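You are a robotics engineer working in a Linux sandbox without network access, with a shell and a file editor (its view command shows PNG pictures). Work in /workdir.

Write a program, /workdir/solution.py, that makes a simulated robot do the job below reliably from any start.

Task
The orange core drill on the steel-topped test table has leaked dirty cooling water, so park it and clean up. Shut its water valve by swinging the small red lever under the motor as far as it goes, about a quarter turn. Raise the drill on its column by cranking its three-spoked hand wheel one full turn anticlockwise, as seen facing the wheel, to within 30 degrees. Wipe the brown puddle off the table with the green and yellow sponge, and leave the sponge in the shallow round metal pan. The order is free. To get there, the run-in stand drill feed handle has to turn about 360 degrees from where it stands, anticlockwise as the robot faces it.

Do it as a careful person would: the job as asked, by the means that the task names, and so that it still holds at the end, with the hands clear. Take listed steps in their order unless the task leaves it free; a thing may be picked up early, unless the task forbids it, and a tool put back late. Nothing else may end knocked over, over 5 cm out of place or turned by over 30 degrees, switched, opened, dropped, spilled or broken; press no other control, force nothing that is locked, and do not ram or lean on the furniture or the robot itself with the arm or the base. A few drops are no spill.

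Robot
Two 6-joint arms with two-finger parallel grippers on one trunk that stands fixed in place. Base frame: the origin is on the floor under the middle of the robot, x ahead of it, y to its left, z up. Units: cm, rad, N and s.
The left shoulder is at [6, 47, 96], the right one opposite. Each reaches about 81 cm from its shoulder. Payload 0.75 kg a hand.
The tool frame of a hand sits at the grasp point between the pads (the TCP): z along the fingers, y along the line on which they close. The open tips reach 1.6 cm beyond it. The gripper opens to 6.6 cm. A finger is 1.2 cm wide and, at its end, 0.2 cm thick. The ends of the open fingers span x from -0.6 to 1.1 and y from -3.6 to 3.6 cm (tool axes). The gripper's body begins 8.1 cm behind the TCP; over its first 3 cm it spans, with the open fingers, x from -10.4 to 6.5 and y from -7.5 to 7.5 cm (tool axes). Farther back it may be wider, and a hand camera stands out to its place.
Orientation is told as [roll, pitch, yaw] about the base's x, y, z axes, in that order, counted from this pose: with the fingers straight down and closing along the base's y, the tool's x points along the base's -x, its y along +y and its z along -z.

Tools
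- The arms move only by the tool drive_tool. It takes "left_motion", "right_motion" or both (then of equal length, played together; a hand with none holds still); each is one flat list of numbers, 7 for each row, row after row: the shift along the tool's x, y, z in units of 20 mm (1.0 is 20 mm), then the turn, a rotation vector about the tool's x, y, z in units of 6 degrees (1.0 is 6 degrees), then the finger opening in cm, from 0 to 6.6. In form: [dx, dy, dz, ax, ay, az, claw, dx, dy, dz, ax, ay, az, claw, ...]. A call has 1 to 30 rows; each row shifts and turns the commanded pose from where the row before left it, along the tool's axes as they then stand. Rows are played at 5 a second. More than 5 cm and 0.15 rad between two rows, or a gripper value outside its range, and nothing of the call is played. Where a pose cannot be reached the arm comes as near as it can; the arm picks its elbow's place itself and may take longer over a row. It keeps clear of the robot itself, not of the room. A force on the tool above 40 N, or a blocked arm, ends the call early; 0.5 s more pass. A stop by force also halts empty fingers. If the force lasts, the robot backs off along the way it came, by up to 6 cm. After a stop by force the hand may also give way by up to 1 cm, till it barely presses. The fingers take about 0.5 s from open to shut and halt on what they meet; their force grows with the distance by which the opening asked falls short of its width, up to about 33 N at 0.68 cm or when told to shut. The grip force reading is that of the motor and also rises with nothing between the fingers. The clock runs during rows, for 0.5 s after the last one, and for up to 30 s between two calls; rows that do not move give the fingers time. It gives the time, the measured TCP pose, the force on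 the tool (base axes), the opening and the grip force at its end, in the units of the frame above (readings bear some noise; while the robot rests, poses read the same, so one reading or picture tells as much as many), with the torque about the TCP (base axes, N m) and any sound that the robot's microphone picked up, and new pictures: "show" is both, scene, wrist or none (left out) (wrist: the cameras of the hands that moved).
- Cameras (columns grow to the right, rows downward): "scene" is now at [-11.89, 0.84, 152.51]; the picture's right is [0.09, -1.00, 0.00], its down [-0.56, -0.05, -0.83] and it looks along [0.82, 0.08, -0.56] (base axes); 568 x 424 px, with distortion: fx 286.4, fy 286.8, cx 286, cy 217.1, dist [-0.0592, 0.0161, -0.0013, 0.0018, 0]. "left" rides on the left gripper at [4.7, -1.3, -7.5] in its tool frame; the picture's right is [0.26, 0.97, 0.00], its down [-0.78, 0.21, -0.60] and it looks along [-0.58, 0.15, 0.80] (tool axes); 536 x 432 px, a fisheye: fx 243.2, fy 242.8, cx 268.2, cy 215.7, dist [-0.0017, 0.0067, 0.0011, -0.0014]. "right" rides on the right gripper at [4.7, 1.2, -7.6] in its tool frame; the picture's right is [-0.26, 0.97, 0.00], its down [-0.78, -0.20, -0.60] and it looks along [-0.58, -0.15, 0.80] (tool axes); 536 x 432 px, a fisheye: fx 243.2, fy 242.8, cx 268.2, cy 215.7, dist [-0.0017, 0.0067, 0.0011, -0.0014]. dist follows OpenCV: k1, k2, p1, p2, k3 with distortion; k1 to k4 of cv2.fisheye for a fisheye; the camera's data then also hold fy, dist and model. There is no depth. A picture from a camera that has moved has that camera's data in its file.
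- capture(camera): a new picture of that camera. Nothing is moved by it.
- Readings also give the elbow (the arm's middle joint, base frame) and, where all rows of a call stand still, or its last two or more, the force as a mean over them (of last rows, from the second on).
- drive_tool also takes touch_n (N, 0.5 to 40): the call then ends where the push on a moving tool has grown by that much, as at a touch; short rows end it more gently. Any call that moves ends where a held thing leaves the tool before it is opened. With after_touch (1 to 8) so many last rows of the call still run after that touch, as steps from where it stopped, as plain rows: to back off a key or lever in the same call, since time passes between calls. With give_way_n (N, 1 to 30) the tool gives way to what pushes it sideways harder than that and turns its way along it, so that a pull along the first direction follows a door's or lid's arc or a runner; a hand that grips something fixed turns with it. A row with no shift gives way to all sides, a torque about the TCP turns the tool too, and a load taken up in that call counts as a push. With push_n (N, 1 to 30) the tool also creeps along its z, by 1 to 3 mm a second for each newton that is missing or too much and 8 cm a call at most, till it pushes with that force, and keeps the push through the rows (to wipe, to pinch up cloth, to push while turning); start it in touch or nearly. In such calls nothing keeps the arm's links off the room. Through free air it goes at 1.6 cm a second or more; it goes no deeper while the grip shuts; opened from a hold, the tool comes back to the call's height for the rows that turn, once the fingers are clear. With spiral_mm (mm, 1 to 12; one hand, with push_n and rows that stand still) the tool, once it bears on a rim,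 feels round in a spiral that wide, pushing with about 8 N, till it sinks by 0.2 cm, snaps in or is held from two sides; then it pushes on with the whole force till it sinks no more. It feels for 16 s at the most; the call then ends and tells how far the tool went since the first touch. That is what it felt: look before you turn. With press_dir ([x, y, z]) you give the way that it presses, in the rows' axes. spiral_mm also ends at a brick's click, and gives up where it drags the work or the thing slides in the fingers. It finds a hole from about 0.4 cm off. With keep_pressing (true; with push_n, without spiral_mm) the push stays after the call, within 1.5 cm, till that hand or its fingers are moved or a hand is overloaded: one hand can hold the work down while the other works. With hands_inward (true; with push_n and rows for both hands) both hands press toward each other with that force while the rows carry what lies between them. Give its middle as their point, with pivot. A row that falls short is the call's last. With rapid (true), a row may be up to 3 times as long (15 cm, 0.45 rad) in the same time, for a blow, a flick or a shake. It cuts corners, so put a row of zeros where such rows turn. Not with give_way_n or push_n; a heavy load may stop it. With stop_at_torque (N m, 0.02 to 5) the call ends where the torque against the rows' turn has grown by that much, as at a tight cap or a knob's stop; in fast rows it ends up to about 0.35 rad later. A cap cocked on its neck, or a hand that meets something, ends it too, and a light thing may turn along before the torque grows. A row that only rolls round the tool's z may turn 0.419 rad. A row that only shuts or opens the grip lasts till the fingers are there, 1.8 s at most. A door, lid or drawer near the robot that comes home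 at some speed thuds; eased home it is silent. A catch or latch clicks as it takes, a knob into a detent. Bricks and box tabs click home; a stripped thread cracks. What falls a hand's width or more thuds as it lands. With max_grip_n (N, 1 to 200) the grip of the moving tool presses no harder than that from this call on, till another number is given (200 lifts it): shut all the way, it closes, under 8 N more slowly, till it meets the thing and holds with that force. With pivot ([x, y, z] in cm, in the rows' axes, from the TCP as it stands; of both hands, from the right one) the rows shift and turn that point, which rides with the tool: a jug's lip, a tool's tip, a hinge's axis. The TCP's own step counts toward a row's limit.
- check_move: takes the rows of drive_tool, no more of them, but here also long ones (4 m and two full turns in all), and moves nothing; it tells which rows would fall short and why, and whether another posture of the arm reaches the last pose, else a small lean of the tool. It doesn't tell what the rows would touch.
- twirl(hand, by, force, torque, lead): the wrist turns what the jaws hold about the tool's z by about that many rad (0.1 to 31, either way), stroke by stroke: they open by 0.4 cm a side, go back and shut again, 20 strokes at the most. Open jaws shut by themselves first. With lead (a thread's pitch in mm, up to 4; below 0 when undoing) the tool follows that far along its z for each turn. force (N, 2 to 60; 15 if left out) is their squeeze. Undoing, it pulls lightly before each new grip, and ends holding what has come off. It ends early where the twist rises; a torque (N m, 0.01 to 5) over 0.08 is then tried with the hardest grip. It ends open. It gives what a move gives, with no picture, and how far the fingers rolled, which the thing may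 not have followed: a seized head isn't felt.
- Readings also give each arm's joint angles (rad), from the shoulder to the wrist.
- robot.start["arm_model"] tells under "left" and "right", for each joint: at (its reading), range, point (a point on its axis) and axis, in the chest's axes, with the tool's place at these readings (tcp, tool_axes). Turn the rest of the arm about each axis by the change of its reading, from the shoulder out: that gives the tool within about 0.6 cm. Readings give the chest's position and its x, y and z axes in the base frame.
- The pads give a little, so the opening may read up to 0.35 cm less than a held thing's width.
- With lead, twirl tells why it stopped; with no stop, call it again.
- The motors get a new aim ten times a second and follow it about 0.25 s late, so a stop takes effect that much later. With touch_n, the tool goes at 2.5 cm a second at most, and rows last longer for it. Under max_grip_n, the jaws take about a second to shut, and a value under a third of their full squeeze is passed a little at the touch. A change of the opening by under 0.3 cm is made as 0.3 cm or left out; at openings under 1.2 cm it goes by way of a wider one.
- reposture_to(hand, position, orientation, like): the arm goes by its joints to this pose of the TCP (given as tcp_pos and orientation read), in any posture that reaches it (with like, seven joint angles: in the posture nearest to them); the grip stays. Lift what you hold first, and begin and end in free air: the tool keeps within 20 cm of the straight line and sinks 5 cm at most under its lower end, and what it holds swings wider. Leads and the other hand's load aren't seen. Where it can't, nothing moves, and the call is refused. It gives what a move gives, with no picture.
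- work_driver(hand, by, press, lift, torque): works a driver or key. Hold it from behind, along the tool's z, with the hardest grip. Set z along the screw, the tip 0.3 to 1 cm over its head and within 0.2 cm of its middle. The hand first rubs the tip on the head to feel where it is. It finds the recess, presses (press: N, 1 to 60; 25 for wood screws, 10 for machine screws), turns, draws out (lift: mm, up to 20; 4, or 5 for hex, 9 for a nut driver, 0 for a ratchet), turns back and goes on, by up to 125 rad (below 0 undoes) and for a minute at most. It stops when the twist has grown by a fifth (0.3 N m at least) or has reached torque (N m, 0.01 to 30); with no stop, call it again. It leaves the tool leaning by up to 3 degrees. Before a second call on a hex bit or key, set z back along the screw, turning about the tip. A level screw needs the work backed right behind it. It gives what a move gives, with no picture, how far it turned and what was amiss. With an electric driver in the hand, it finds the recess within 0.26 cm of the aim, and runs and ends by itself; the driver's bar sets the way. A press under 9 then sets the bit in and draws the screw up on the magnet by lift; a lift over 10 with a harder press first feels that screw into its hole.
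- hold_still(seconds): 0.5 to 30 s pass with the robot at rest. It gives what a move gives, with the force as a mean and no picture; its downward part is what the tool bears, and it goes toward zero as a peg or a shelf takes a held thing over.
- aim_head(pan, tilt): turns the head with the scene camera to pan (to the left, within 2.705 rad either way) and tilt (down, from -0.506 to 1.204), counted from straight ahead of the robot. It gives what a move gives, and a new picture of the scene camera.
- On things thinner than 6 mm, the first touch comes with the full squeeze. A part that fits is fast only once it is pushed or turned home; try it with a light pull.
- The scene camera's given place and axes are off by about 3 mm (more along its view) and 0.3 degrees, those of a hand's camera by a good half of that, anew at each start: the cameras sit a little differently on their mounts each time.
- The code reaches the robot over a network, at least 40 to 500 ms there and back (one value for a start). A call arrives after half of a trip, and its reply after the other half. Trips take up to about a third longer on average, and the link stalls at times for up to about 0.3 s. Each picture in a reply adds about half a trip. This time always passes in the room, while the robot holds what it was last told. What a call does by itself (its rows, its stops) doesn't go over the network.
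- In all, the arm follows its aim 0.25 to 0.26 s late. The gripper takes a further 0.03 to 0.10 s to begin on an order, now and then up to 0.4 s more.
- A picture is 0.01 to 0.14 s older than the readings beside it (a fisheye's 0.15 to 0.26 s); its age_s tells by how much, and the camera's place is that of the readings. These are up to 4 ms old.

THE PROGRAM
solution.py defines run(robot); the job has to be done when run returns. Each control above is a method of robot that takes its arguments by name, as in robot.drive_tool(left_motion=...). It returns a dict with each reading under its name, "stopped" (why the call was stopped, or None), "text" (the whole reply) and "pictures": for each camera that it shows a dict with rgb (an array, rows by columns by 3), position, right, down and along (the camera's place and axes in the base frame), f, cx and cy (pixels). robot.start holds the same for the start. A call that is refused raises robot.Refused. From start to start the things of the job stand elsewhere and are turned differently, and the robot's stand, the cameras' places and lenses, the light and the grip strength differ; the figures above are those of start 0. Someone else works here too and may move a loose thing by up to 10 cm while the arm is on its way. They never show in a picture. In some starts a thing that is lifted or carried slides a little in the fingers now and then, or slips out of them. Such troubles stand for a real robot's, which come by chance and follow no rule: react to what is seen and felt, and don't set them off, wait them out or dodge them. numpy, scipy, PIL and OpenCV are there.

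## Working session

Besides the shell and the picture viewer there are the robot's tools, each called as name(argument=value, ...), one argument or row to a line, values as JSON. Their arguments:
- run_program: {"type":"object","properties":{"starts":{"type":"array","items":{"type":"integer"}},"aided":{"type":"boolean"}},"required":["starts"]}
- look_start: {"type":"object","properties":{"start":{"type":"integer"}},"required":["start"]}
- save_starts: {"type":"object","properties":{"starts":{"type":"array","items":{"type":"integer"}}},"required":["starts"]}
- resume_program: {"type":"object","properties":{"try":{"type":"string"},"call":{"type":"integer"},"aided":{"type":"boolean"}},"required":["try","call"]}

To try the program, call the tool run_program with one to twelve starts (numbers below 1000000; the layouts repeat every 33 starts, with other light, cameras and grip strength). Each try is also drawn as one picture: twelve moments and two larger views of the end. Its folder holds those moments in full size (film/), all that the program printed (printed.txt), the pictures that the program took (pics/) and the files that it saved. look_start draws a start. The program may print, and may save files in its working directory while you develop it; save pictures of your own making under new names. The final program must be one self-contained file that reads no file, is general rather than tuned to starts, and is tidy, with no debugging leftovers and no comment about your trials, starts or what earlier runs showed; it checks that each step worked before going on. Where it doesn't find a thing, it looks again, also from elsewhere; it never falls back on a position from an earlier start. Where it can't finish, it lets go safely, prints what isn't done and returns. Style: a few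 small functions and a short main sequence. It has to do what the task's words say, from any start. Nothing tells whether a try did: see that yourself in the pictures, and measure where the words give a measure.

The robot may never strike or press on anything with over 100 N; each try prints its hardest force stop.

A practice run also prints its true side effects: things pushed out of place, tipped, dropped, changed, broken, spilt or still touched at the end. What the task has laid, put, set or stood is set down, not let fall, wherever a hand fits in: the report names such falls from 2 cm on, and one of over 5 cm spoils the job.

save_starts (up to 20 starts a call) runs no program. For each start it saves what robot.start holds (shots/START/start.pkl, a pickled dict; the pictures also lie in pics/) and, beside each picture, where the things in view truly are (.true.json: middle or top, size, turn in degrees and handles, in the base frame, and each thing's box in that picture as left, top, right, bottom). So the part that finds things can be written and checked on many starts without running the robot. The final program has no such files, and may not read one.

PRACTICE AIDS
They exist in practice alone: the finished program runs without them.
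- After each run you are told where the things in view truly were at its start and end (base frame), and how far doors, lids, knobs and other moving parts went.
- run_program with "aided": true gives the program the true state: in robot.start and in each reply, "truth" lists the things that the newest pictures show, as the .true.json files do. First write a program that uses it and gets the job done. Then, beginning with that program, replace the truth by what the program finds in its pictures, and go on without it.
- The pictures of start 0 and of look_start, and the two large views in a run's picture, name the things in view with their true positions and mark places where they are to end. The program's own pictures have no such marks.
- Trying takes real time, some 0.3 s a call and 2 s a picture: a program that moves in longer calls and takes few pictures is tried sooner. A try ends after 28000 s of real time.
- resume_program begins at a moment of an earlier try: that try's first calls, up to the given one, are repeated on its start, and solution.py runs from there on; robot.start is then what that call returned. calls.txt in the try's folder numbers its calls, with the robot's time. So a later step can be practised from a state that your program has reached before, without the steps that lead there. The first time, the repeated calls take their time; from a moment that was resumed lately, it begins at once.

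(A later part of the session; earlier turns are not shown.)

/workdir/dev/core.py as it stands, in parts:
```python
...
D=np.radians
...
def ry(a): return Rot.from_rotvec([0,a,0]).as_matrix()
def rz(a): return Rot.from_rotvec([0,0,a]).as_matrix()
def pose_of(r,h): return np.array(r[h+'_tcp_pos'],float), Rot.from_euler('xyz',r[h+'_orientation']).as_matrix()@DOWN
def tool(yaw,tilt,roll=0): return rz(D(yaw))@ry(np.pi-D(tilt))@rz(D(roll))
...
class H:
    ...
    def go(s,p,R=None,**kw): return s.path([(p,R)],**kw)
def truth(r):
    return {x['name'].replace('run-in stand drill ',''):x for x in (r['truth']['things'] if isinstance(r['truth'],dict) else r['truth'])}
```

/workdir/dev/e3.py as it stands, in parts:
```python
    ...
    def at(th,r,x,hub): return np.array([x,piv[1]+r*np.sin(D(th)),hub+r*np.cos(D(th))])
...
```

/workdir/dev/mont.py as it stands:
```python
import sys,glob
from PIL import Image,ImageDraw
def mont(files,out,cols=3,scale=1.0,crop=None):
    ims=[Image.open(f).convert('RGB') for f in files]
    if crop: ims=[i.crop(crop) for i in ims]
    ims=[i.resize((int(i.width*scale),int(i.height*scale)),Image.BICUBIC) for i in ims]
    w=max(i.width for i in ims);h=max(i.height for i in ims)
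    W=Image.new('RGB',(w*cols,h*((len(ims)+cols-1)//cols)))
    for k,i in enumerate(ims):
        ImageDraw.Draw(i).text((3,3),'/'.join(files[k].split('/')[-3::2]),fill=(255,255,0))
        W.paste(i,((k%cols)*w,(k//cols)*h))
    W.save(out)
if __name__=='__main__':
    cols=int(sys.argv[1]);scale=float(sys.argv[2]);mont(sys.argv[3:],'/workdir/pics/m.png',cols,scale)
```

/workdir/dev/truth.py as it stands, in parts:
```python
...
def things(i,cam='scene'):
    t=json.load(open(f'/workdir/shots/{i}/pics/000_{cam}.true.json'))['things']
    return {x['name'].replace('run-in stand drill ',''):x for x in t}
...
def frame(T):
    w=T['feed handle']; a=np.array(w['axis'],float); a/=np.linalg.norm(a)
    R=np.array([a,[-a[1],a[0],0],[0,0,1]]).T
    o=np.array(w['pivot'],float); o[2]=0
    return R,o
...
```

View /workdir/pics/m.png

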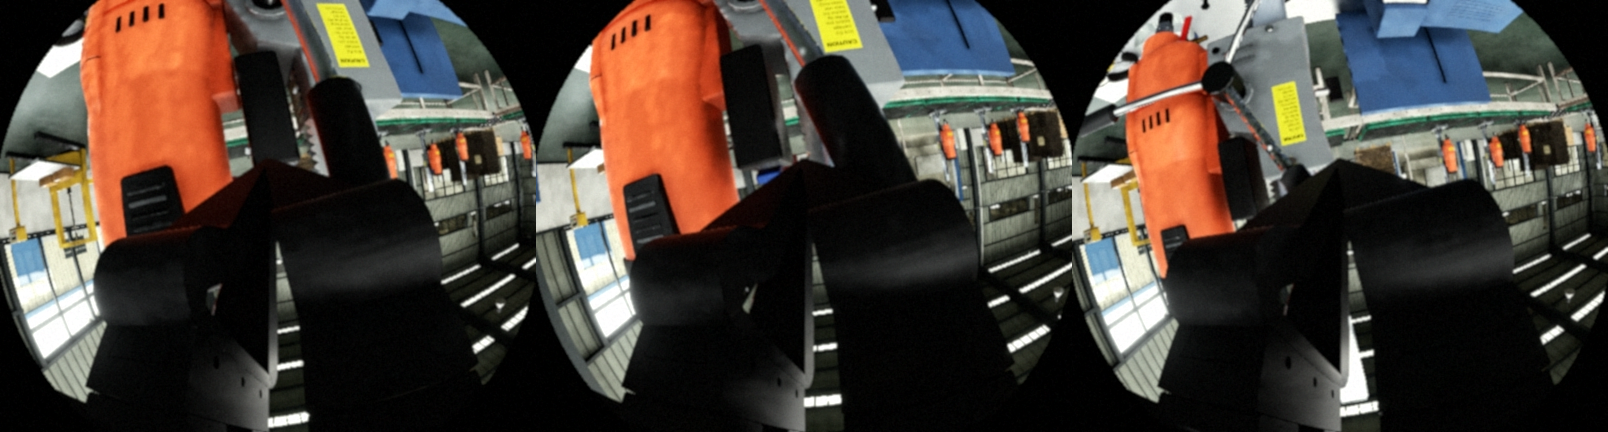

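```bash
cd /workdir; cat >> dev/core.py <<'E'
LOG=[]
def log(h,r,p,R,tag=''):
    LOG.append(dict(h=h,r={k:v for k,v in r.items() if k!='pictures'},p=np.array(p),R=np.array(R),tag=tag))
    pickle.dump(LOG,open('log.pkl','wb'))
_rep=H.rep
def rep(s):
    log(s.h,s.r,s.p,s.R); _rep(s)
    if s.r['stopped']: s.p,s.R=pose_of(s.r,s.h)
H.rep=rep
def sponge(r):
    t=truth(r)['sponge'];c=np.array(t['corners'])[:,:2]
    l=max([c[1]-c[0],c[2]-c[1]],key=np.linalg.norm)
    return np.array(t['centre']),(np.degrees(np.arctan2(l[1],l[0]))+90)%180-90,t['top_z']
E
cat > dev/e4.py <<'E'
def run(robot):
    L=H(robot,'left')
    c,yaw,_=sponge(robot.start)
    O=tool(-20,30)
    tip=lambda O:1.6*O[:,2]
    L.go([50,32,98],tool(-20,20),claw=4)
    r=L.go([c[0],c[1],79]-tip(O),O,show='both');c,yaw,_=sponge(r);print(sponge(r))
    for z in (76,75.5,75,74.5,74,73.5,73):
        r=L.go([c[0],c[1],z]-tip(O),O,step=.5);print('    ',sponge(r))
    robot.capture(camera='left')
    c=np.array([c[0],c[1],73])
    for k in range(3):
        c=c+[-1,-1,0]
        r=L.go(c-tip(O),O,step=.5);print('    ',sponge(r))
    for k in range(3):
        O=rz(D(-10))@O
        r=L.go(c-tip(O),O,step=.5);print('    ',sponge(r))
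    robot.capture(camera='left')
    r=L.go(c-tip(O),O,claw=0);print('    ',sponge(r))
    r=L.go(L.p+[0,0,6],O,show='wrist');print('    ',sponge(r))
    r=L.go(L.p,O,claw=6.6)
    c,yaw,_=sponge(r)
    O=tool(yaw,30)
    r=L.go(c+[0,0,6],O,show='wrist');print('    ',sponge(r))
    for z in (4,2.5,1.5,.3):
        r=L.go(c+[0,0,z],O,step=.5,show='wrist');print('    ',sponge(r))
    r=L.go(L.p,O,claw=0,show='wrist');print('    ',sponge(r))
    r=L.go(L.p+[0,0,6],O,show='both');print('    ',sponge(r),truth(r)['sponge'])
E
cat dev/core.py dev/e4.py > solution.py
```

```text
(no output)
```

run_program(
  starts=[0],
  aided=true,
)

```text
start 0: the program ran to its end; ended at 39 s after 27 calls; force stops 0; side effects: sponge is still touched; sponge was laid on the spill, not wiped over it; picture: runs/007_start0/film.png
truly, at the start (base frame, cm): run-in stand drill water valve middle [73.3, -32.5, 92.1], turned to 80.0 degrees (shut 0.0, open 80.0); run-in stand drill feed handle middle [66.2, -24.2, 108.5], turned to 0.1 degrees (shut 0.0, open 360.0); sponge middle [65.9, 25.9, 73.6]; drip pan middle [51.5, 28.0, 73.5], turned -90.0 degrees
truly, at the end (base frame, cm): run-in stand drill water valve middle [73.3, -32.5, 92.1], turned to 80.0 degrees (shut 0.0, open 80.0); run-in stand drill feed handle middle [66.2, -24.2, 108.5], turned to 0.1 degrees (shut 0.0, open 360.0); sponge middle [63.6, 23.7, 76.0]; drip pan middle [51.5, 28.0, 73.5], turned -90.0 degrees; run-in stand power switch middle [73.8, 27.9, 77.8], turned to 0.0 degrees (shut 0.0, open 90.0); run-in stand volts dial middle [73.8, 16.2, 77.8], turned to 0.0 degrees (shut 0.0, open 180.0); run-in stand drill plug middle [79.8, 4.0, 86.0], turned -90.0 degrees; core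 bit middle [64.8, 20.2, 34.0], turned -101.0 degrees; run-in stand drill cord middle [85.7, -14.8, 84.8]
truly, parts that move: run-in stand drill water valve turns from 0 (shut) to 80 (open) degrees: 80 at the start, 80 to 80 on the way, 80 at the end; run-in stand drill feed handle turns from 0 (shut) to 360 (open) degrees: 0.1 at the start, 0.1 to 0.1 on the way, 0.1 at the end; run-in stand power switch turns from 0 (shut) to 90 (open) degrees: 0 at the start, 0 to 0 on the way, 0 at the end; run-in stand volts dial turns from 0 (shut) to 180 (open) degrees: 0 at the start, 0 to 0 on the way, 0 at the end
md [62.4 23.5 74.4] err [0.89 0.17 1.52] rot [-0.4 -1.7  0.7] F [-6.2, 3.4, 11.8] op 4.0 0.0 q [17, 53, 0, 70, 29, 33, -54] 
     (array([64.3, 22.9, 73.6]), np.float64(-13.27639704231592), 75.6)
left t 25.1 cmd [62.4 23.5 74.4] err [ 0.7  -0.1   1.28] rot [-0.4 -1.4  0.2] F [-0.2, 0.7, 10.1] op 0.14 2.3 q [17, 53, 0, 70, 30, 33, -54] 
     (array([64.4, 23. , 73.6]), np.float64(-12.183656585987364), 75.5)
left t 26.9 cmd [62.4 23.5 80.4] err [-0.32  0.31 -2.36] rot [ 1.1  1.7 -0.2] F [-8.6, 1.9, -0.4] op 0.08 0.1 q [17, 50, 0, 70, 25, 39, -49] stopped in row 2 (left hand): the held thing left the tool; the commanded pose is now the measured one
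     (array([63.8, 23.4, 73.6]), np.float64(-13.57043438516149), 75.2)
left t 28.7 cmd [62.1 23.8 78. ] err [-0.03 -0.09 -0.46] rot [-0.2  0.7 -0. ] F [17.3, -4.9, -2.9] op 6.58 0.1 q [17, 50, 0, 72, 28, 36, -52] 
left t 30.4 cmd [63.8 23.4 79.6] err [-0.45  0.26 -1.26] rot [ 0.2  1.3 -0. ] F [-7.2, 3.9, -5.0] op 6.58 0.1 q [24, 49, 0, 71, -9, 32, 17] 
     (array([63.9, 23.6, 73.6]), np.float64(-6.410840020232456), 75.2)
left t 31.9 cmd [63.8 23.4 77.6] err [0.05 0.08 0.84] rot [-0.2 -0.2  0.1] F [-15.0, 8.3, 6.0] op 6.58 0.1 q [24, 50, 0, 71, -10, 30, 17] 
     (array([63.9, 23.6, 73.6]), np.float64(-6.410840020232456), 75.2)
left t 33.1 cmd [63.8 23.4 76.1] err [0.04 0.04 0.88] rot [-0.3 -0.2  0.1] F [-14.4, 6.2, 6.2] op 6.58 0.0 q [24, 51, 0, 71, -10, 28, 18] 
     (array([63.9, 23.6, 73.6]), np.float64(-6.410840020232456), 75.2)
left t 34.3 cmd [63.8 23.4 75.1] err [0.06 0.04 0.98] rot [-0.2 -0.3  0. ] F [-17.9, 8.8, 8.5] op 6.59 0.1 q [24, 52, 0, 71, -11, 28, 19] 
     (array([63.9, 23.7, 73.7]), np.float64(-6.483073692897278), 75.3)
left t 35.6 cmd [63.8 23.4 73.9] err [0.27 0.02 1.34] rot [-0.2 -0.7 -0.1] F [-17.5, 8.4, 10.0] op 6.6 1.0 q [24, 54, 0, 70, -11, 27, 19] 
     (array([64. , 23.7, 73.8]), np.float64(-7.28895232361009), 75.9)
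left t 37.5 cmd [63.8 23.4 73.9] err [ 0.47 -0.43  1.57] rot [-0.6 -1.4 -0.1] F [-5.1, 1.0, 9.7] op 0.83 30.4 q [24, 54, 0, 70, -12, 26, 20] 
     (array([64.2, 23.6, 73.8]), np.float64(-8.901716032892011), 76.2)
left t 38.6 cmd [63.8 23.4 79.9] err [-0.19 -0.02 -1.5 ] rot [0.3 0.8 0.2] F [20.1, -8.8, -8.4] op 0.79 28.7 q [24, 50, 0, 70, -10, 32, 17] 
     (array([63.6, 23.7, 76. ]), np.float64(-10.7842978675626), 78.7) {'name': 'sponge', 'centre': [63.6, 23.7, 76.0], 'corners': [[68.2, 25.9, 74.5], [59.8, 27.5, 75.6], [59.2, 20.9, 76.3], [67.0, 19.7, 76.1]], 'top_z': 78.7}
```

```bash
cd /workdir; head -30 runs/007_start0/printed.txt | sed 's/np.float64//; s/array//; s/ q \[.*//' | paste - - | cut -c1-210; ls runs/007_start0/; python3 dev/mont.py 4 .8 $(ls runs/007_start0/pics/*_left.png | sed -n '2,6p;10,12p')
```

```text
left t 2.8 cmd [50. 32. 98.] err [-0.37  0.27 -0.12] rot [0.5 0.6 0.3] F [-15.6, 5.5, -2.4] op 4.0 0.1	left t 5.0 cmd [65.1 26.2 80.4] err [-0.52  0.5  -0.27] rot [0.6 0.9 0. ] F [-19.3, 7.1, 4.1] op 4.0 0.1
(([65.9, 25.9, 73.6]), (11.56013079421777), 75.2)	left t 7.0 cmd [65.1 26.2 77.4] err [-0.31  0.32 -0.21] rot [0.5 0.8 0.1] F [-19.4, 7.1, 6.3] op 4.0 0.1
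     (([65.9, 25.9, 73.6]), (11.56013079421777), 75.2)	left t 7.8 cmd [65.1 26.2 76.9] err [-0.18  0.29  0.01] rot [0.4 0.4 0.1] F [-18.6, 6.3, 7.7] op 4.0 0.1
     (([65.9, 25.9, 73.6]), (11.56013079421777), 75.2)	left t 8.7 cmd [65.1 26.2 76.4] err [-0.1   0.26  0.29] rot [0.3 0.2 0.1] F [-17.0, 6.6, 7.7] op 4.0 0.0
     (([65.9, 25.9, 73.6]), (11.56013079421777), 75.2)	left t 9.5 cmd [65.1 26.2 75.9] err [-0.03  0.23  0.5 ] rot [ 0.2 -0.1  0.1] F [-14.9, 5.3, 9.7] op 4.0 0.5
     (([66. , 25.9, 73.6]), (11.433681265426685), 75.3)	left t 10.4 cmd [65.1 26.2 75.4] err [0.09 0.2  0.74] rot [ 0.2 -0.3  0.1] F [-19.5, 5.8, 11.4] op 4.0 0.1
     (([66. , 25.9, 73.6]), (11.433681265426685), 75.4)	left t 11.2 cmd [65.1 26.2 74.9] err [0.22 0.14 1.01] rot [ 0.1 -0.5  0.1] F [-18.6, 7.2, 11.8] op 4.0 0.2
     (([66.1, 25.8, 73.6]), (11.3099324740202), 75.5)	left t 12.1 cmd [65.1 26.2 74.4] err [0.34 0.1  1.31] rot [-0.1 -0.9  0.1] F [-18.1, 7.5, 15.5] op 4.0 0.0
     (([66.1, 25.8, 73.5]), (11.433681265426657), 75.6)	left t 13.6 cmd [64.1 25.2 74.4] err [1.03 0.71 1.04] rot [-0.  -1.4  0.8] F [18.1, -3.3, 7.7] op 3.98 0.1
     (([66. , 25.6, 73.5]), (10.696510735778105), 75.5)	left t 14.8 cmd [63.1 24.2 74.4] err [1.36 1.06 1.05] rot [-0.  -1.6  1. ] F [21.0, -2.3, 7.4] op 4.0 0.0
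     (([65.7, 25.1, 73.5]), (10.813877513624988), 75.7)	left t 16.1 cmd [62.1 23.2 74.4] err [1.48 1.   1.05] rot [-0.1 -1.6  1. ] F [21.0, -2.8, 6.4] op 4.01 0.5
     (([64.9, 24.2, 73.6]), (10.933816785755795), 76.0)	left t 17.1 cmd [62.2 23.3 74.4] err [1.26 0.48 1.13] rot [ 0.  -2.1  0.9] F [11.7, -1.2, 5.9] op 4.01 0.2
     (([64.8, 23.6, 73.5]), (3.814074834290352), 75.8)	left t 18.1 cmd [62.3 23.4 74.4] err [0.96 0.3  1.47] rot [-0.1 -2.1  0.7] F [-11.5, 4.5, 10.4] op 4.0 0.2
     (([64.5, 23.2, 73.6]), (-5.774325902663236), 75.7)	left t 19.3 cmd [62.4 23.5 74.4] err [0.89 0.17 1.52] rot [-0.4 -1.7  0.7] F [-6.2, 3.4, 11.8] op 4.0 0.0
     (([64.3, 22.9, 73.6]), (-13.27639704231592), 75.6)	left t 25.1 cmd [62.4 23.5 74.4] err [ 0.7  -0.1   1.28] rot [-0.4 -1.4  0.2] F [-0.2, 0.7, 10.1] op 0.14 2.3
calls.txt
film
film.png
log.pkl
pics
printed.txt
solution.py
```

View /workdir/pics/m.png

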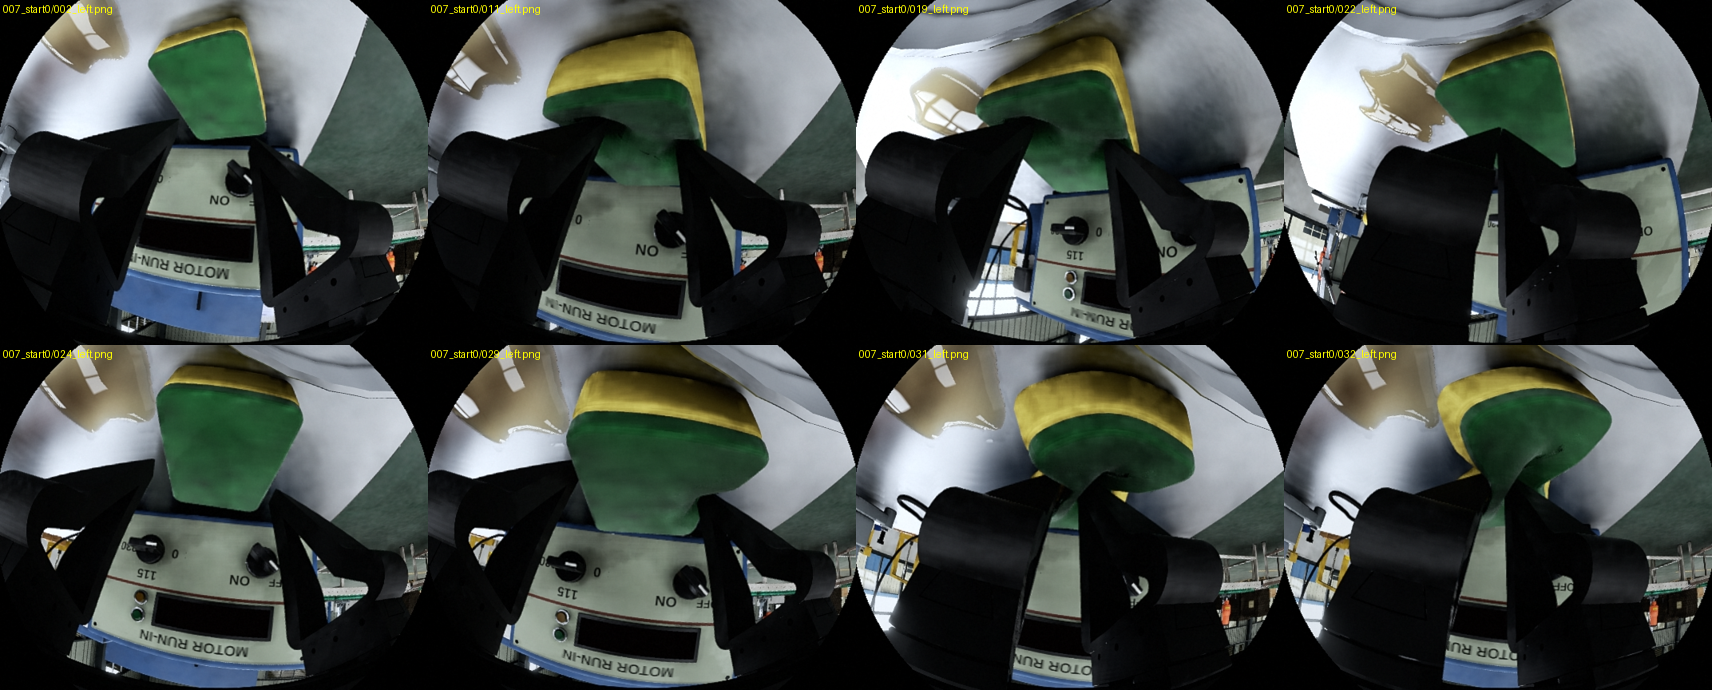

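```bash
cd /workdir; cat > dev/kin.py <<'E'
from core import *
UP,FORE,HAND,OFF=30.59,30.0,20.0,np.arctan2(6,30)
SH={'left':np.array([6,47,96.]),'right':np.array([6,-47,96.])}
def q_of(r,h):
    q=np.array(r[h+'_joint angles'])[[0,1,3,4,5,6]]
    return q*([-1,1,1,-1,1,-1] if h=='left' else 1)
def fk(h,q):
    A=rz(q[0]); e=SH[h]+A@ry(q[1]+OFF)@[0,0,UP]; B=A@ry(q[1]+q[2]); w=e+B@[0,0,FORE]
    R=B@rz(q[3])@ry(q[4])@rz(q[5]); return w+R@[0,0,HAND],R,e,w
def jac(h,q):
    J=np.zeros((6,6));p,R,_,_=fk(h,q)
    for i in range(6):
        d=q.copy();d[i]+=1e-5;p2,R2,_,_=fk(h,d)
        J[:3,i]=(p2-p)/1e-5/100;J[3:,i]=Rot.from_matrix(R2@R.T).as_rotvec()/1e-5
    return J
def ik_near(h,p,R,q):
    q=q.copy()
    for i in range(20):
        a,B,_,_=fk(h,q);q+=np.linalg.lstsq(jac(h,q),np.r_[(p-a)/100,Rot.from_matrix(R@B.T).as_rotvec()],rcond=1e-4)[0]
    return q
E
cd dev; python3 -c "
from kin import *
np.set_printoptions(linewidth=200,suppress=True,precision=2)
for e in pickle.load(open('../runs/007_start0/log.pkl','rb')):
    h,r=e['h'],e['r'];q=q_of(r,h);p,R=pose_of(r,h);a,B,_,_=fk(h,q)
    qc=ik_near(h,e['p'],e['R'],q);qm=ik_near(h,p,R,q)
    tau=jac(h,q).T@np.r_[r[h+'_force'],r[h+'_ft_torque']]
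    print(a-p,np.degrees(Rot.from_matrix(B@R.T).as_rotvec()),'dq',np.degrees(qc-qm),'tau',-tau)
"
```

```text
[ 0.06 -0.02  0.01] [ 0.01 -0.04  0.  ] dq [-0.02  0.37 -0.58 -0.43 -0.47  0.4 ] tau [-0.12 -1.21 -5.71 -0.08 -3.7   0.  ]
[ 0.03  0.01 -0.06] [ 0.13 -0.02  0.02] dq [-0.23  0.57 -1.33 -0.25 -0.24 -0.09] tau [-0.21 -1.18 -5.53 -0.11 -3.64 -0.05]
[ 0.   -0.01 -0.11] [ 0.1   0.05 -0.1 ] dq [-0.1   0.17 -0.47 -0.52 -0.59  0.37] tau [-0.17 -0.44 -5.09 -0.1  -3.45 -0.05]
[ 0.01 -0.02 -0.08] [ 0.11  0.05 -0.1 ] dq [-0.12  0.33 -0.45 -0.5  -0.36  0.34] tau [ 0.16  0.56 -4.29 -0.05 -3.15 -0.06]
[ 0.02 -0.04 -0.07] [-0.02 -0.03 -0.03] dq [-0.12  0.56 -0.37 -0.51 -0.51  0.35] tau [-0.34  0.83 -3.81 -0.12 -2.86 -0.06]
[ 0.   -0.03 -0.1 ] [ 0.04  0.13 -0.03] dq [-0.11  0.79 -0.51 -0.51 -0.25  0.36] tau [-0.04  2.46 -2.36 -0.06 -2.27 -0.04]
[ 0.04 -0.05 -0.05] [ 0.01  0.02 -0.03] dq [-0.13  0.91 -0.3  -0.5  -0.42  0.34] tau [ 0.63  2.63 -3.25  0.03 -2.85 -0.05]
[ 0.06 -0.05 -0.01] [-0.01 -0.03 -0.03] dq [-0.11  1.08 -0.16 -0.52 -0.44  0.37] tau [-0.37  2.91 -2.99 -0.08 -2.74 -0.04]
[ 0.02 -0.03 -0.09] [ 0.04  0.07 -0.03] dq [-0.12  1.34 -0.16 -0.51 -0.36  0.37] tau [-0.65  5.26 -1.59 -0.09 -2.3  -0.02]
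[ 0.03  0.01 -0.06] [-0.03  0.03 -0.07] dq [-0.82  0.39  1.06 -0.89 -0.18  0.55] tau [-1.88  8.15  8.42 -0.26  3.45  0.02]
[-0.01 -0.06 -0.14] [ 0.07  0.12 -0.04] dq [-1.27  0.21  1.39 -0.79 -0.11  0.2 ] tau [-3.31  8.42  9.16 -0.51  3.76  0.03]
[ 0.02  0.   -0.13] [ 0.07  0.02 -0.09] dq [-1.28  0.08  1.67 -0.86 -0.22  0.24] tau [-3.25  7.85  8.96 -0.57  3.69 -0.  ]
[-0.01 -0.02 -0.13] [ 0.09  0.12 -0.1 ] dq [-0.57  0.33  1.22 -1.95  0.51  1.7 ] tau [-2.11  6.51  6.49 -0.16  3.15 -0.03]
[-0.01  0.03 -0.16] [ 0.11  0.12 -0.11] dq [-0.33  1.14  0.35 -1.1   0.68  0.88] tau [ 0.01  4.36 -0.19 -0.06 -0.68 -0.07]
[ 0.04 -0.05  0.  ] [ 0.02  0.04 -0.12] dq [-0.3   1.14  0.54 -0.47  0.21  0.68] tau [-0.54  5.91  1.74  0.18 -0.26  0.01]
[ 0.04  0.01 -0.1 ] [0.05 0.   0.03] dq [-0.1   0.85  0.66 -0.08 -0.02  0.14] tau [-0.16  5.89  3.05  0.32  0.31 -0.07]
[ 0.08  0.04 -0.  ] [ 0.11 -0.06 -0.09] dq [-0.07 -2.6   0.8  -0.74 -0.17  0.14] tau [ 0.76 -1.52 -2.71 -0.13 -1.31  0.04]
[ 0.11 -0.    0.02] [-0.02 -0.16  0.01] dq [-0.04 -0.81  0.75  0.27 -0.64  0.06] tau [-1.09  1.15  4.59  0.27  2.58 -0.03]
[ 0.01 -0.07 -0.04] [ 0.05  0.09 -0.03] dq [-0.19 -0.86 -0.55  0.79  0.23 -0.68] tau [-0.54 -4.15 -4.05  0.12 -1.52  0.06]
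[ 0.05 -0.04 -0.09] [-0.    0.03 -0.07] dq [-0.12  0.99 -0.23  0.41 -0.52 -0.39] tau [-1.36  0.3  -3.84 -0.02 -2.86  0.05]
[ 0.06  0.01 -0.09] [ 0.05  0.04 -0.04] dq [-0.09  1.11 -0.44  0.42 -0.31 -0.27] tau [-0.27  0.4  -3.49  0.09 -2.58  0.01]
[ 0.01 -0.03 -0.05] [ 0.    0.02 -0.12] dq [-0.07  1.21 -0.43  0.28 -0.45 -0.29] tau [-0.96  0.85 -4.2  -0.   -3.14  0.01]
[ 0.02 -0.01 -0.09] [ 0.05  0.1  -0.09] dq [-0.12  1.45 -0.28  0.22 -0.44 -0.51] tau [-0.88  1.73 -3.56 -0.04 -2.91  0.01]
[-0.05 -0.06 -0.1 ] [ 0.12  0.09 -0.19] dq [ 0.21  1.34  0.15 -0.2   0.01  0.27] tau [ 0.52  4.56  1.22  0.04 -0.39  0.04]
[-0.02 -0.07 -0.09] [ 0.02  0.09 -0.15] dq [ 0.11 -1.65  0.37 -0.25  0.34  0.51] tau [ 0.33 -0.95  4.55 -0.09  3.45  0.02]
```

```bash
cd /workdir; cat > dev/cam.py <<'E'
import numpy as np,cv2,json
from PIL import Image
def load(path):
    p=json.load(open(path+'.json')); p={k:(np.array(v,float) if isinstance(v,list) else v) for k,v in p.items()}
    p['rgb']=np.array(Image.open(path+'.png').convert('RGB')); return p
def axes(p): return np.array([p['right'],p['down'],p['along']])
def project(p,P):
    c=(np.asarray(P,float)-p['position'])@axes(p).T; k=p['dist']
    if p['model']=='fisheye':
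        r=np.hypot(c[...,0],c[...,1])+1e-9; t=np.arctan2(r,c[...,2])
        s=t*(1+k[0]*t**2+k[1]*t**4+k[2]*t**6+k[3]*t**8)/r; x,y=c[...,0]*s,c[...,1]*s
    else:
        u,v=c[...,0]/c[...,2],c[...,1]/c[...,2]; r=u*u+v*v; s=1+k[0]*r+k[1]*r*r+k[4]*r**3
        x=u*s+2*k[2]*u*v+k[3]*(r+2*u*u); y=v*s+k[2]*(r+2*v*v)+2*k[3]*u*v
    return np.stack([p['f']*x+p['cx'],p['fy']*y+p['cy']],-1)
def rays(p,uv):
    K=np.array([[p['f'],0,p['cx']],[0,p['fy'],p['cy']],[0,0,1]]);uv=np.asarray(uv,float).reshape(-1,1,2)
    n=(cv2.fisheye.undistortPoints if p['model']=='fisheye' else cv2.undistortPoints)(uv,K,p['dist']).reshape(-1,2)
    d=np.c_[n,np.ones(len(n))]@axes(p); return d/np.linalg.norm(d,axis=1,keepdims=True)
def sample(p,P):
    uv=project(p,P).astype(np.float32); return cv2.remap(p['rgb'],uv[...,0],uv[...,1],cv2.INTER_CUBIC)
def gridview(img,us,vs,step=5):
    img=np.ascontiguousarray(img).copy()
    for i,u in enumerate(us):
        if abs(u/step-round(u/step))<1e-6:
            img[::3,i]=(0,255,255); cv2.putText(img,'%d'%round(u),(i+2,10),0,.35,(255,0,255))
    for i,v in enumerate(vs):
        if abs(v/step-round(v/step))<1e-6:
            img[i,::3]=(0,255,255); cv2.putText(img,'%d'%round(v),(2,i-2),0,.35,(255,0,255))
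    return img
E
cd dev; python3 -c "
from cam import *;from truth import *
def avg(P):
    A=[]
    for i in range(33):
        if i in(6,28):continue
        R,o=frame(things(i));p=load(f'../shots/{i}/pics/000_scene');A.append(sample(p,P@R.T+o))
    return np.median(A,0).astype(np.uint8)
l=np.arange(70,-70,-.1);a=np.arange(45,-40,-.1)
L,A=np.meshgrid(l,a)
top=gridview(avg(np.stack([A,L,72+0*A],-1)),l,a)
Image.fromarray(top).save('../pics/m.png')
out=[]
for aa,l,z in((-11.8,np.arange(25,-25,-.1),np.arange(135,85,-.1)),(0,np.arange(65,-25,-.1),np.arange(120,70,-.1))):
    L,Z=np.meshgrid(l,z);out.append(gridview(avg(np.stack([aa+0*L,L,Z],-1)),l,z))
Image.fromarray(np.hstack(out)).save('../pics/m2.png')
"
```

```text
(no output)
```

View /workdir/pics/m.png

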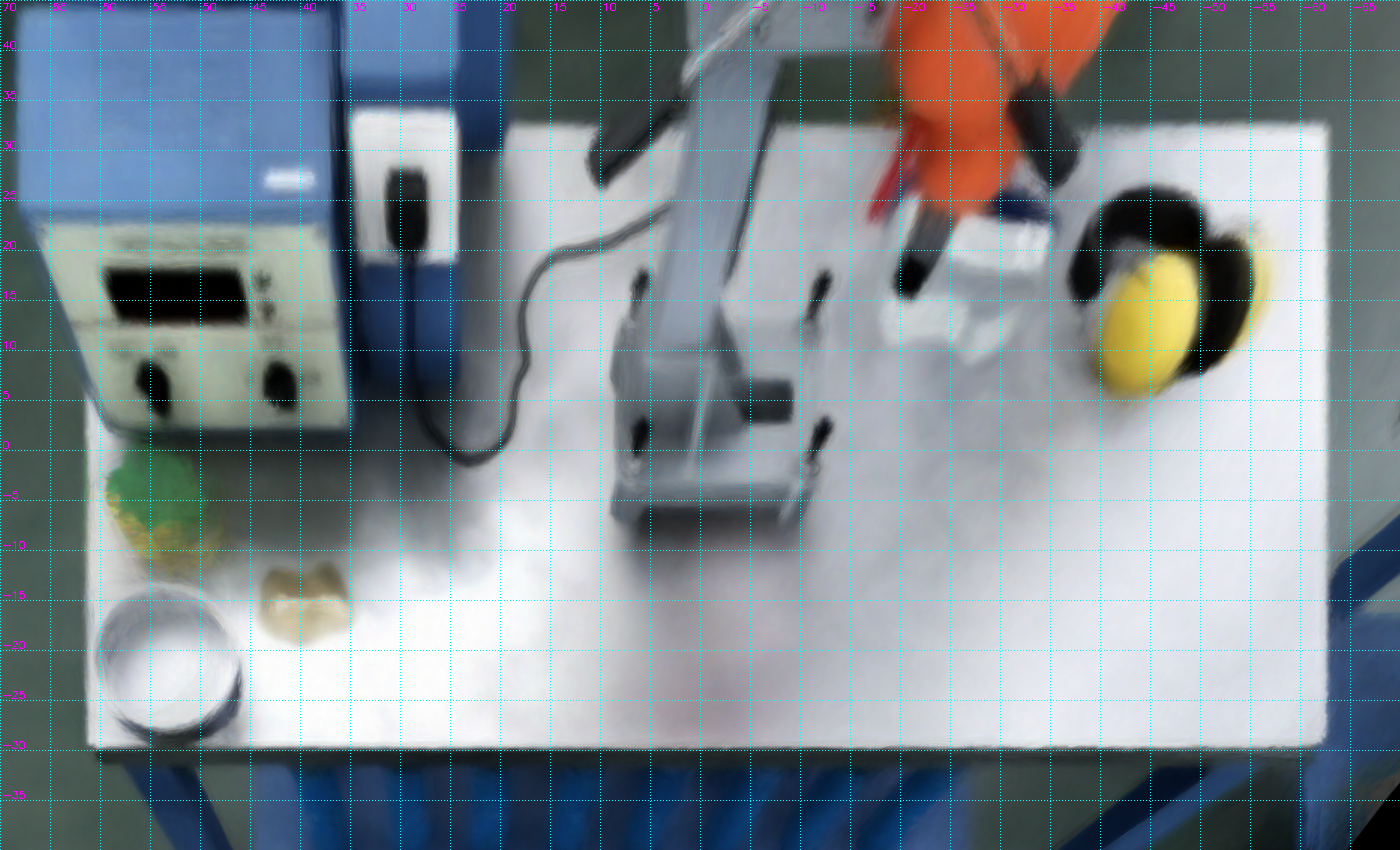

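View /workdir/pics/m2.png

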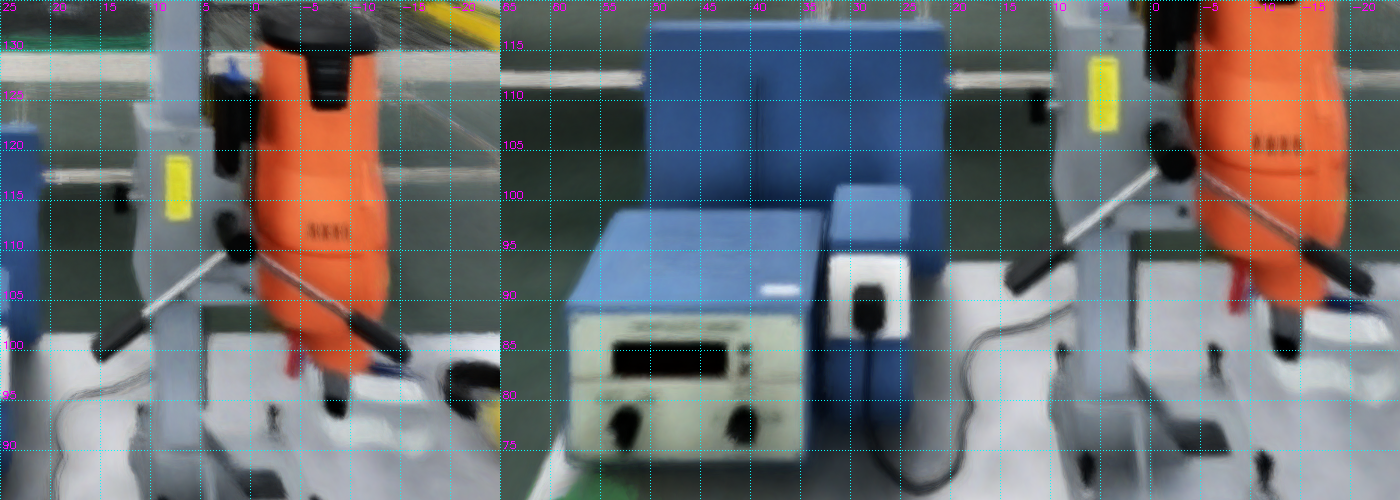

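```bash
cd /workdir/dev; cat > b1.py <<'E'
from cam import *;from truth import *
from scipy.optimize import minimize,least_squares
from scipy.ndimage import map_coordinates
from scipy.spatial.transform import Rotation as Rot
import sys
A0,A1,L0,L1=-29.7,32.4,-62.6,61.4
def edges(A0,A1,L0,L1):
    P=[];N=[];S=[]
    for k,(p,q,n) in enumerate((((A0,L0),(A0,L1),(1,0)),((A1,L0),(A1,15),(-1,0)),((A0,L0),(A1,L0),(0,1)),((A0,L1),(0,L1),(0,-1)))):
        m=int(np.hypot(p[0]-q[0],p[1]-q[1])/1.0)
        P+=list(np.linspace(p,q,m)[2:-2]);N+=[n]*(m-4);S+=[k]*(m-4)
    return np.c_[P,np.full(len(P),72.)],np.c_[N,np.zeros(len(N))],np.array(S)
P,N,S=edges(A0,A1,L0,L1)
def lum(p): return p['rgb'].min(2).astype(np.float32)
def look(p,img,X):
    uv=project(p,X); return map_coordinates(img,[uv[...,1],uv[...,0]],order=1,cval=np.nan)
def rz(a): return Rot.from_rotvec([0,0,a]).as_matrix()
def coarse(p):
    g=np.arange(-150,150.);X,Y=np.meshgrid(g+50,g,indexing='ij');W=np.stack([X,Y,72+0*X],-1)
    top=look(p,lum(p),W); ok=((W-p['position'])@p['along']>.6*np.linalg.norm(W-p['position'],axis=-1))&np.isfinite(top)
    top=np.where(ok,np.clip(top,60,160),110).astype(np.float32)
    best=[]
    for yaw in np.radians(np.arange(-80,81,2.)):
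        k=np.zeros((151,151),np.float32)
        for d in(-3,-1.5,1.5,3):
            ij=np.round((P+d*N)@rz(yaw).T)[:,:2].astype(int)+75; np.add.at(k,(ij[:,0],ij[:,1]),np.sign(d))
        s=cv2.filter2D(top,-1,k);i,j=np.unravel_index(s.argmax(),s.shape);best.append((s.max()/len(P)/2,X[i,j],Y[i,j],yaw))
    return max(best)
def fine(p,x,full):
    img=lum(p);x=np.r_[x,0,0,0]
    def place(x,X):
        W=X@rz(x[2]).T+[x[0],x[1],0]
        c=p['position'];return (W-c)@Rot.from_rotvec(x[3]*p['right']+x[4]*np.cross(p['right'],[0,0,1])).as_matrix().T+c+[0,0,x[5]]
    for reach in (3,1.5,1.5):
        d=np.arange(-reach,reach+.01,.05)
        v=look(p,img,place(x,P[:,None]+d[None,:,None]*N[:,None]))
        gr=np.nan_to_num(look(p,img,place(x,P[:,None]+(d[None,:,None]+.3)*N[:,None]))-look(p,img,place(x,P[:,None]+(d[None,:,None]-.3)*N[:,None])))
        k=gr.argmax(1);ok=gr.max(1)>35
        seen=place(x,P+d[k][:,None]*N)[ok]-p['position']
        def res(y):
            a=place(y,P[ok])-p['position'];t=np.cross(N[ok],[0,0,1])@rz(y[2]).T
            n=np.cross(a,t);n/=np.linalg.norm(n,axis=1,keepdims=True)
            r=(n*seen).sum(1)/np.linalg.norm(seen,axis=1)*p['f']
            return np.r_[r/.5,y[3]/.004*full,y[4]/.004*full,y[5]/.3*full]
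        o=least_squares(res,x,loss='cauchy');x=o.x
    r=o.fun[:-3]*.5
    return x,ok.mean(),[np.median(r[S[ok]==k]) if (S[ok]==k).any() else 0 for k in range(4)]
if __name__=='__main__':
  np.set_printoptions(precision=2,suppress=True,linewidth=200)
  E={100:[],2:[]}
  for i in range(33):
    R,o=frame(things(i));p=load(f'../shots/{i}/pics/000_scene');c=coarse(p);s=''
    for full in E:
        x,f,r=fine(p,c[1:],full);e=np.r_[(x[:2]-o[:2])@R[:2,:2],np.degrees(x[2]-np.arctan2(R[1,0],R[0,0])),np.degrees(x[3:5]),x[5],r];E[full].append(e);s+=f' {e[:6]} {f:.2f}'
    if i in(0,6,28) or c[0]<60:print(i,round(c[0]),s)
  for k in E: print(k,np.mean(E[k],0),np.std(E[k],0),np.abs(E[k]).max(0))
E
time python3 b1.py
```

```text
0 73  [-0.13  0.06  0.04  0.    0.    0.  ] 0.86 [-0.18  0.43 -0.06 -0.04  0.17  0.05] 0.86
6 46  [ 0.32 -0.54  0.27  0.    0.    0.  ] 0.63 [ 0.07 -0.46  0.27  0.14  0.03 -0.05] 0.62
28 57  [-0.92  0.72  0.2  -0.   -0.   -0.  ] 0.74 [ 0.05 -0.22  0.23 -0.4   0.07 -0.14] 0.75
100 [-0.13 -0.09  0.04  0.02  0.01  0.   -0.01 -0.02  0.03 -0.02] [0.45 0.57 0.2  0.08 0.07 0.   0.04 0.35 0.13 0.84] [1.04 1.51 0.43 0.32 0.4  0.   0.11 1.08 0.37 2.91]
2 [-0.11 -0.01  0.01  0.01  0.07 -0.01 -0.   -0.01  0.    0.04] [0.31 0.4  0.17 0.16 0.14 0.15 0.01 0.04 0.01 0.23] [0.8  1.07 0.37 0.47 0.55 0.59 0.01 0.11 0.05 1.28]
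real	0m17.416s
user	0m16.324s
sys	0m0.576s
```

```bash
cd /workdir/dev; python3 -c "
from cam import *;from truth import *
from scipy.optimize import least_squares
from scipy.spatial.transform import Rotation as Rot
# plate
p=load('../shots/3/pics/000_scene')
x=np.arange(25,-25,-.25);y=np.arange(75,-75,-.25);Y,X=np.meshgrid(y,x)
a=gridview(np.clip(sample(p,np.stack([X,Y,83.3+0*X],-1))*2.,0,255).astype(np.uint8),y,x,10)
p=load('../shots/28/pics/000_scene')
b=gridview(np.clip(sample(p,np.stack([X,Y,83.3+0*X],-1))*2.,0,255).astype(np.uint8),y,x,10)
out=[]
for n in ('006','007'):
    p=load('../runs/004_start0/pics/%s_right'%n)
    l=np.arange(5,-22,-.05);z=np.arange(108,80,-.05);L,Z=np.meshgrid(l,z)
    out.append(gridview(sample(p,np.stack([73.4+0*L,L-24.2,Z],-1)),l,z))
    print(p['position'])
W=Image.new('RGB',(1200,760));W.paste(Image.fromarray(np.hstack([a,b])),(0,0));W.paste(Image.fromarray(np.hstack(out)),(0,200));W.save('../pics/m.png')
"
```

```text
[ 42.8  -31.88  87.12]
[ 52.78 -33.78  87.01]
```

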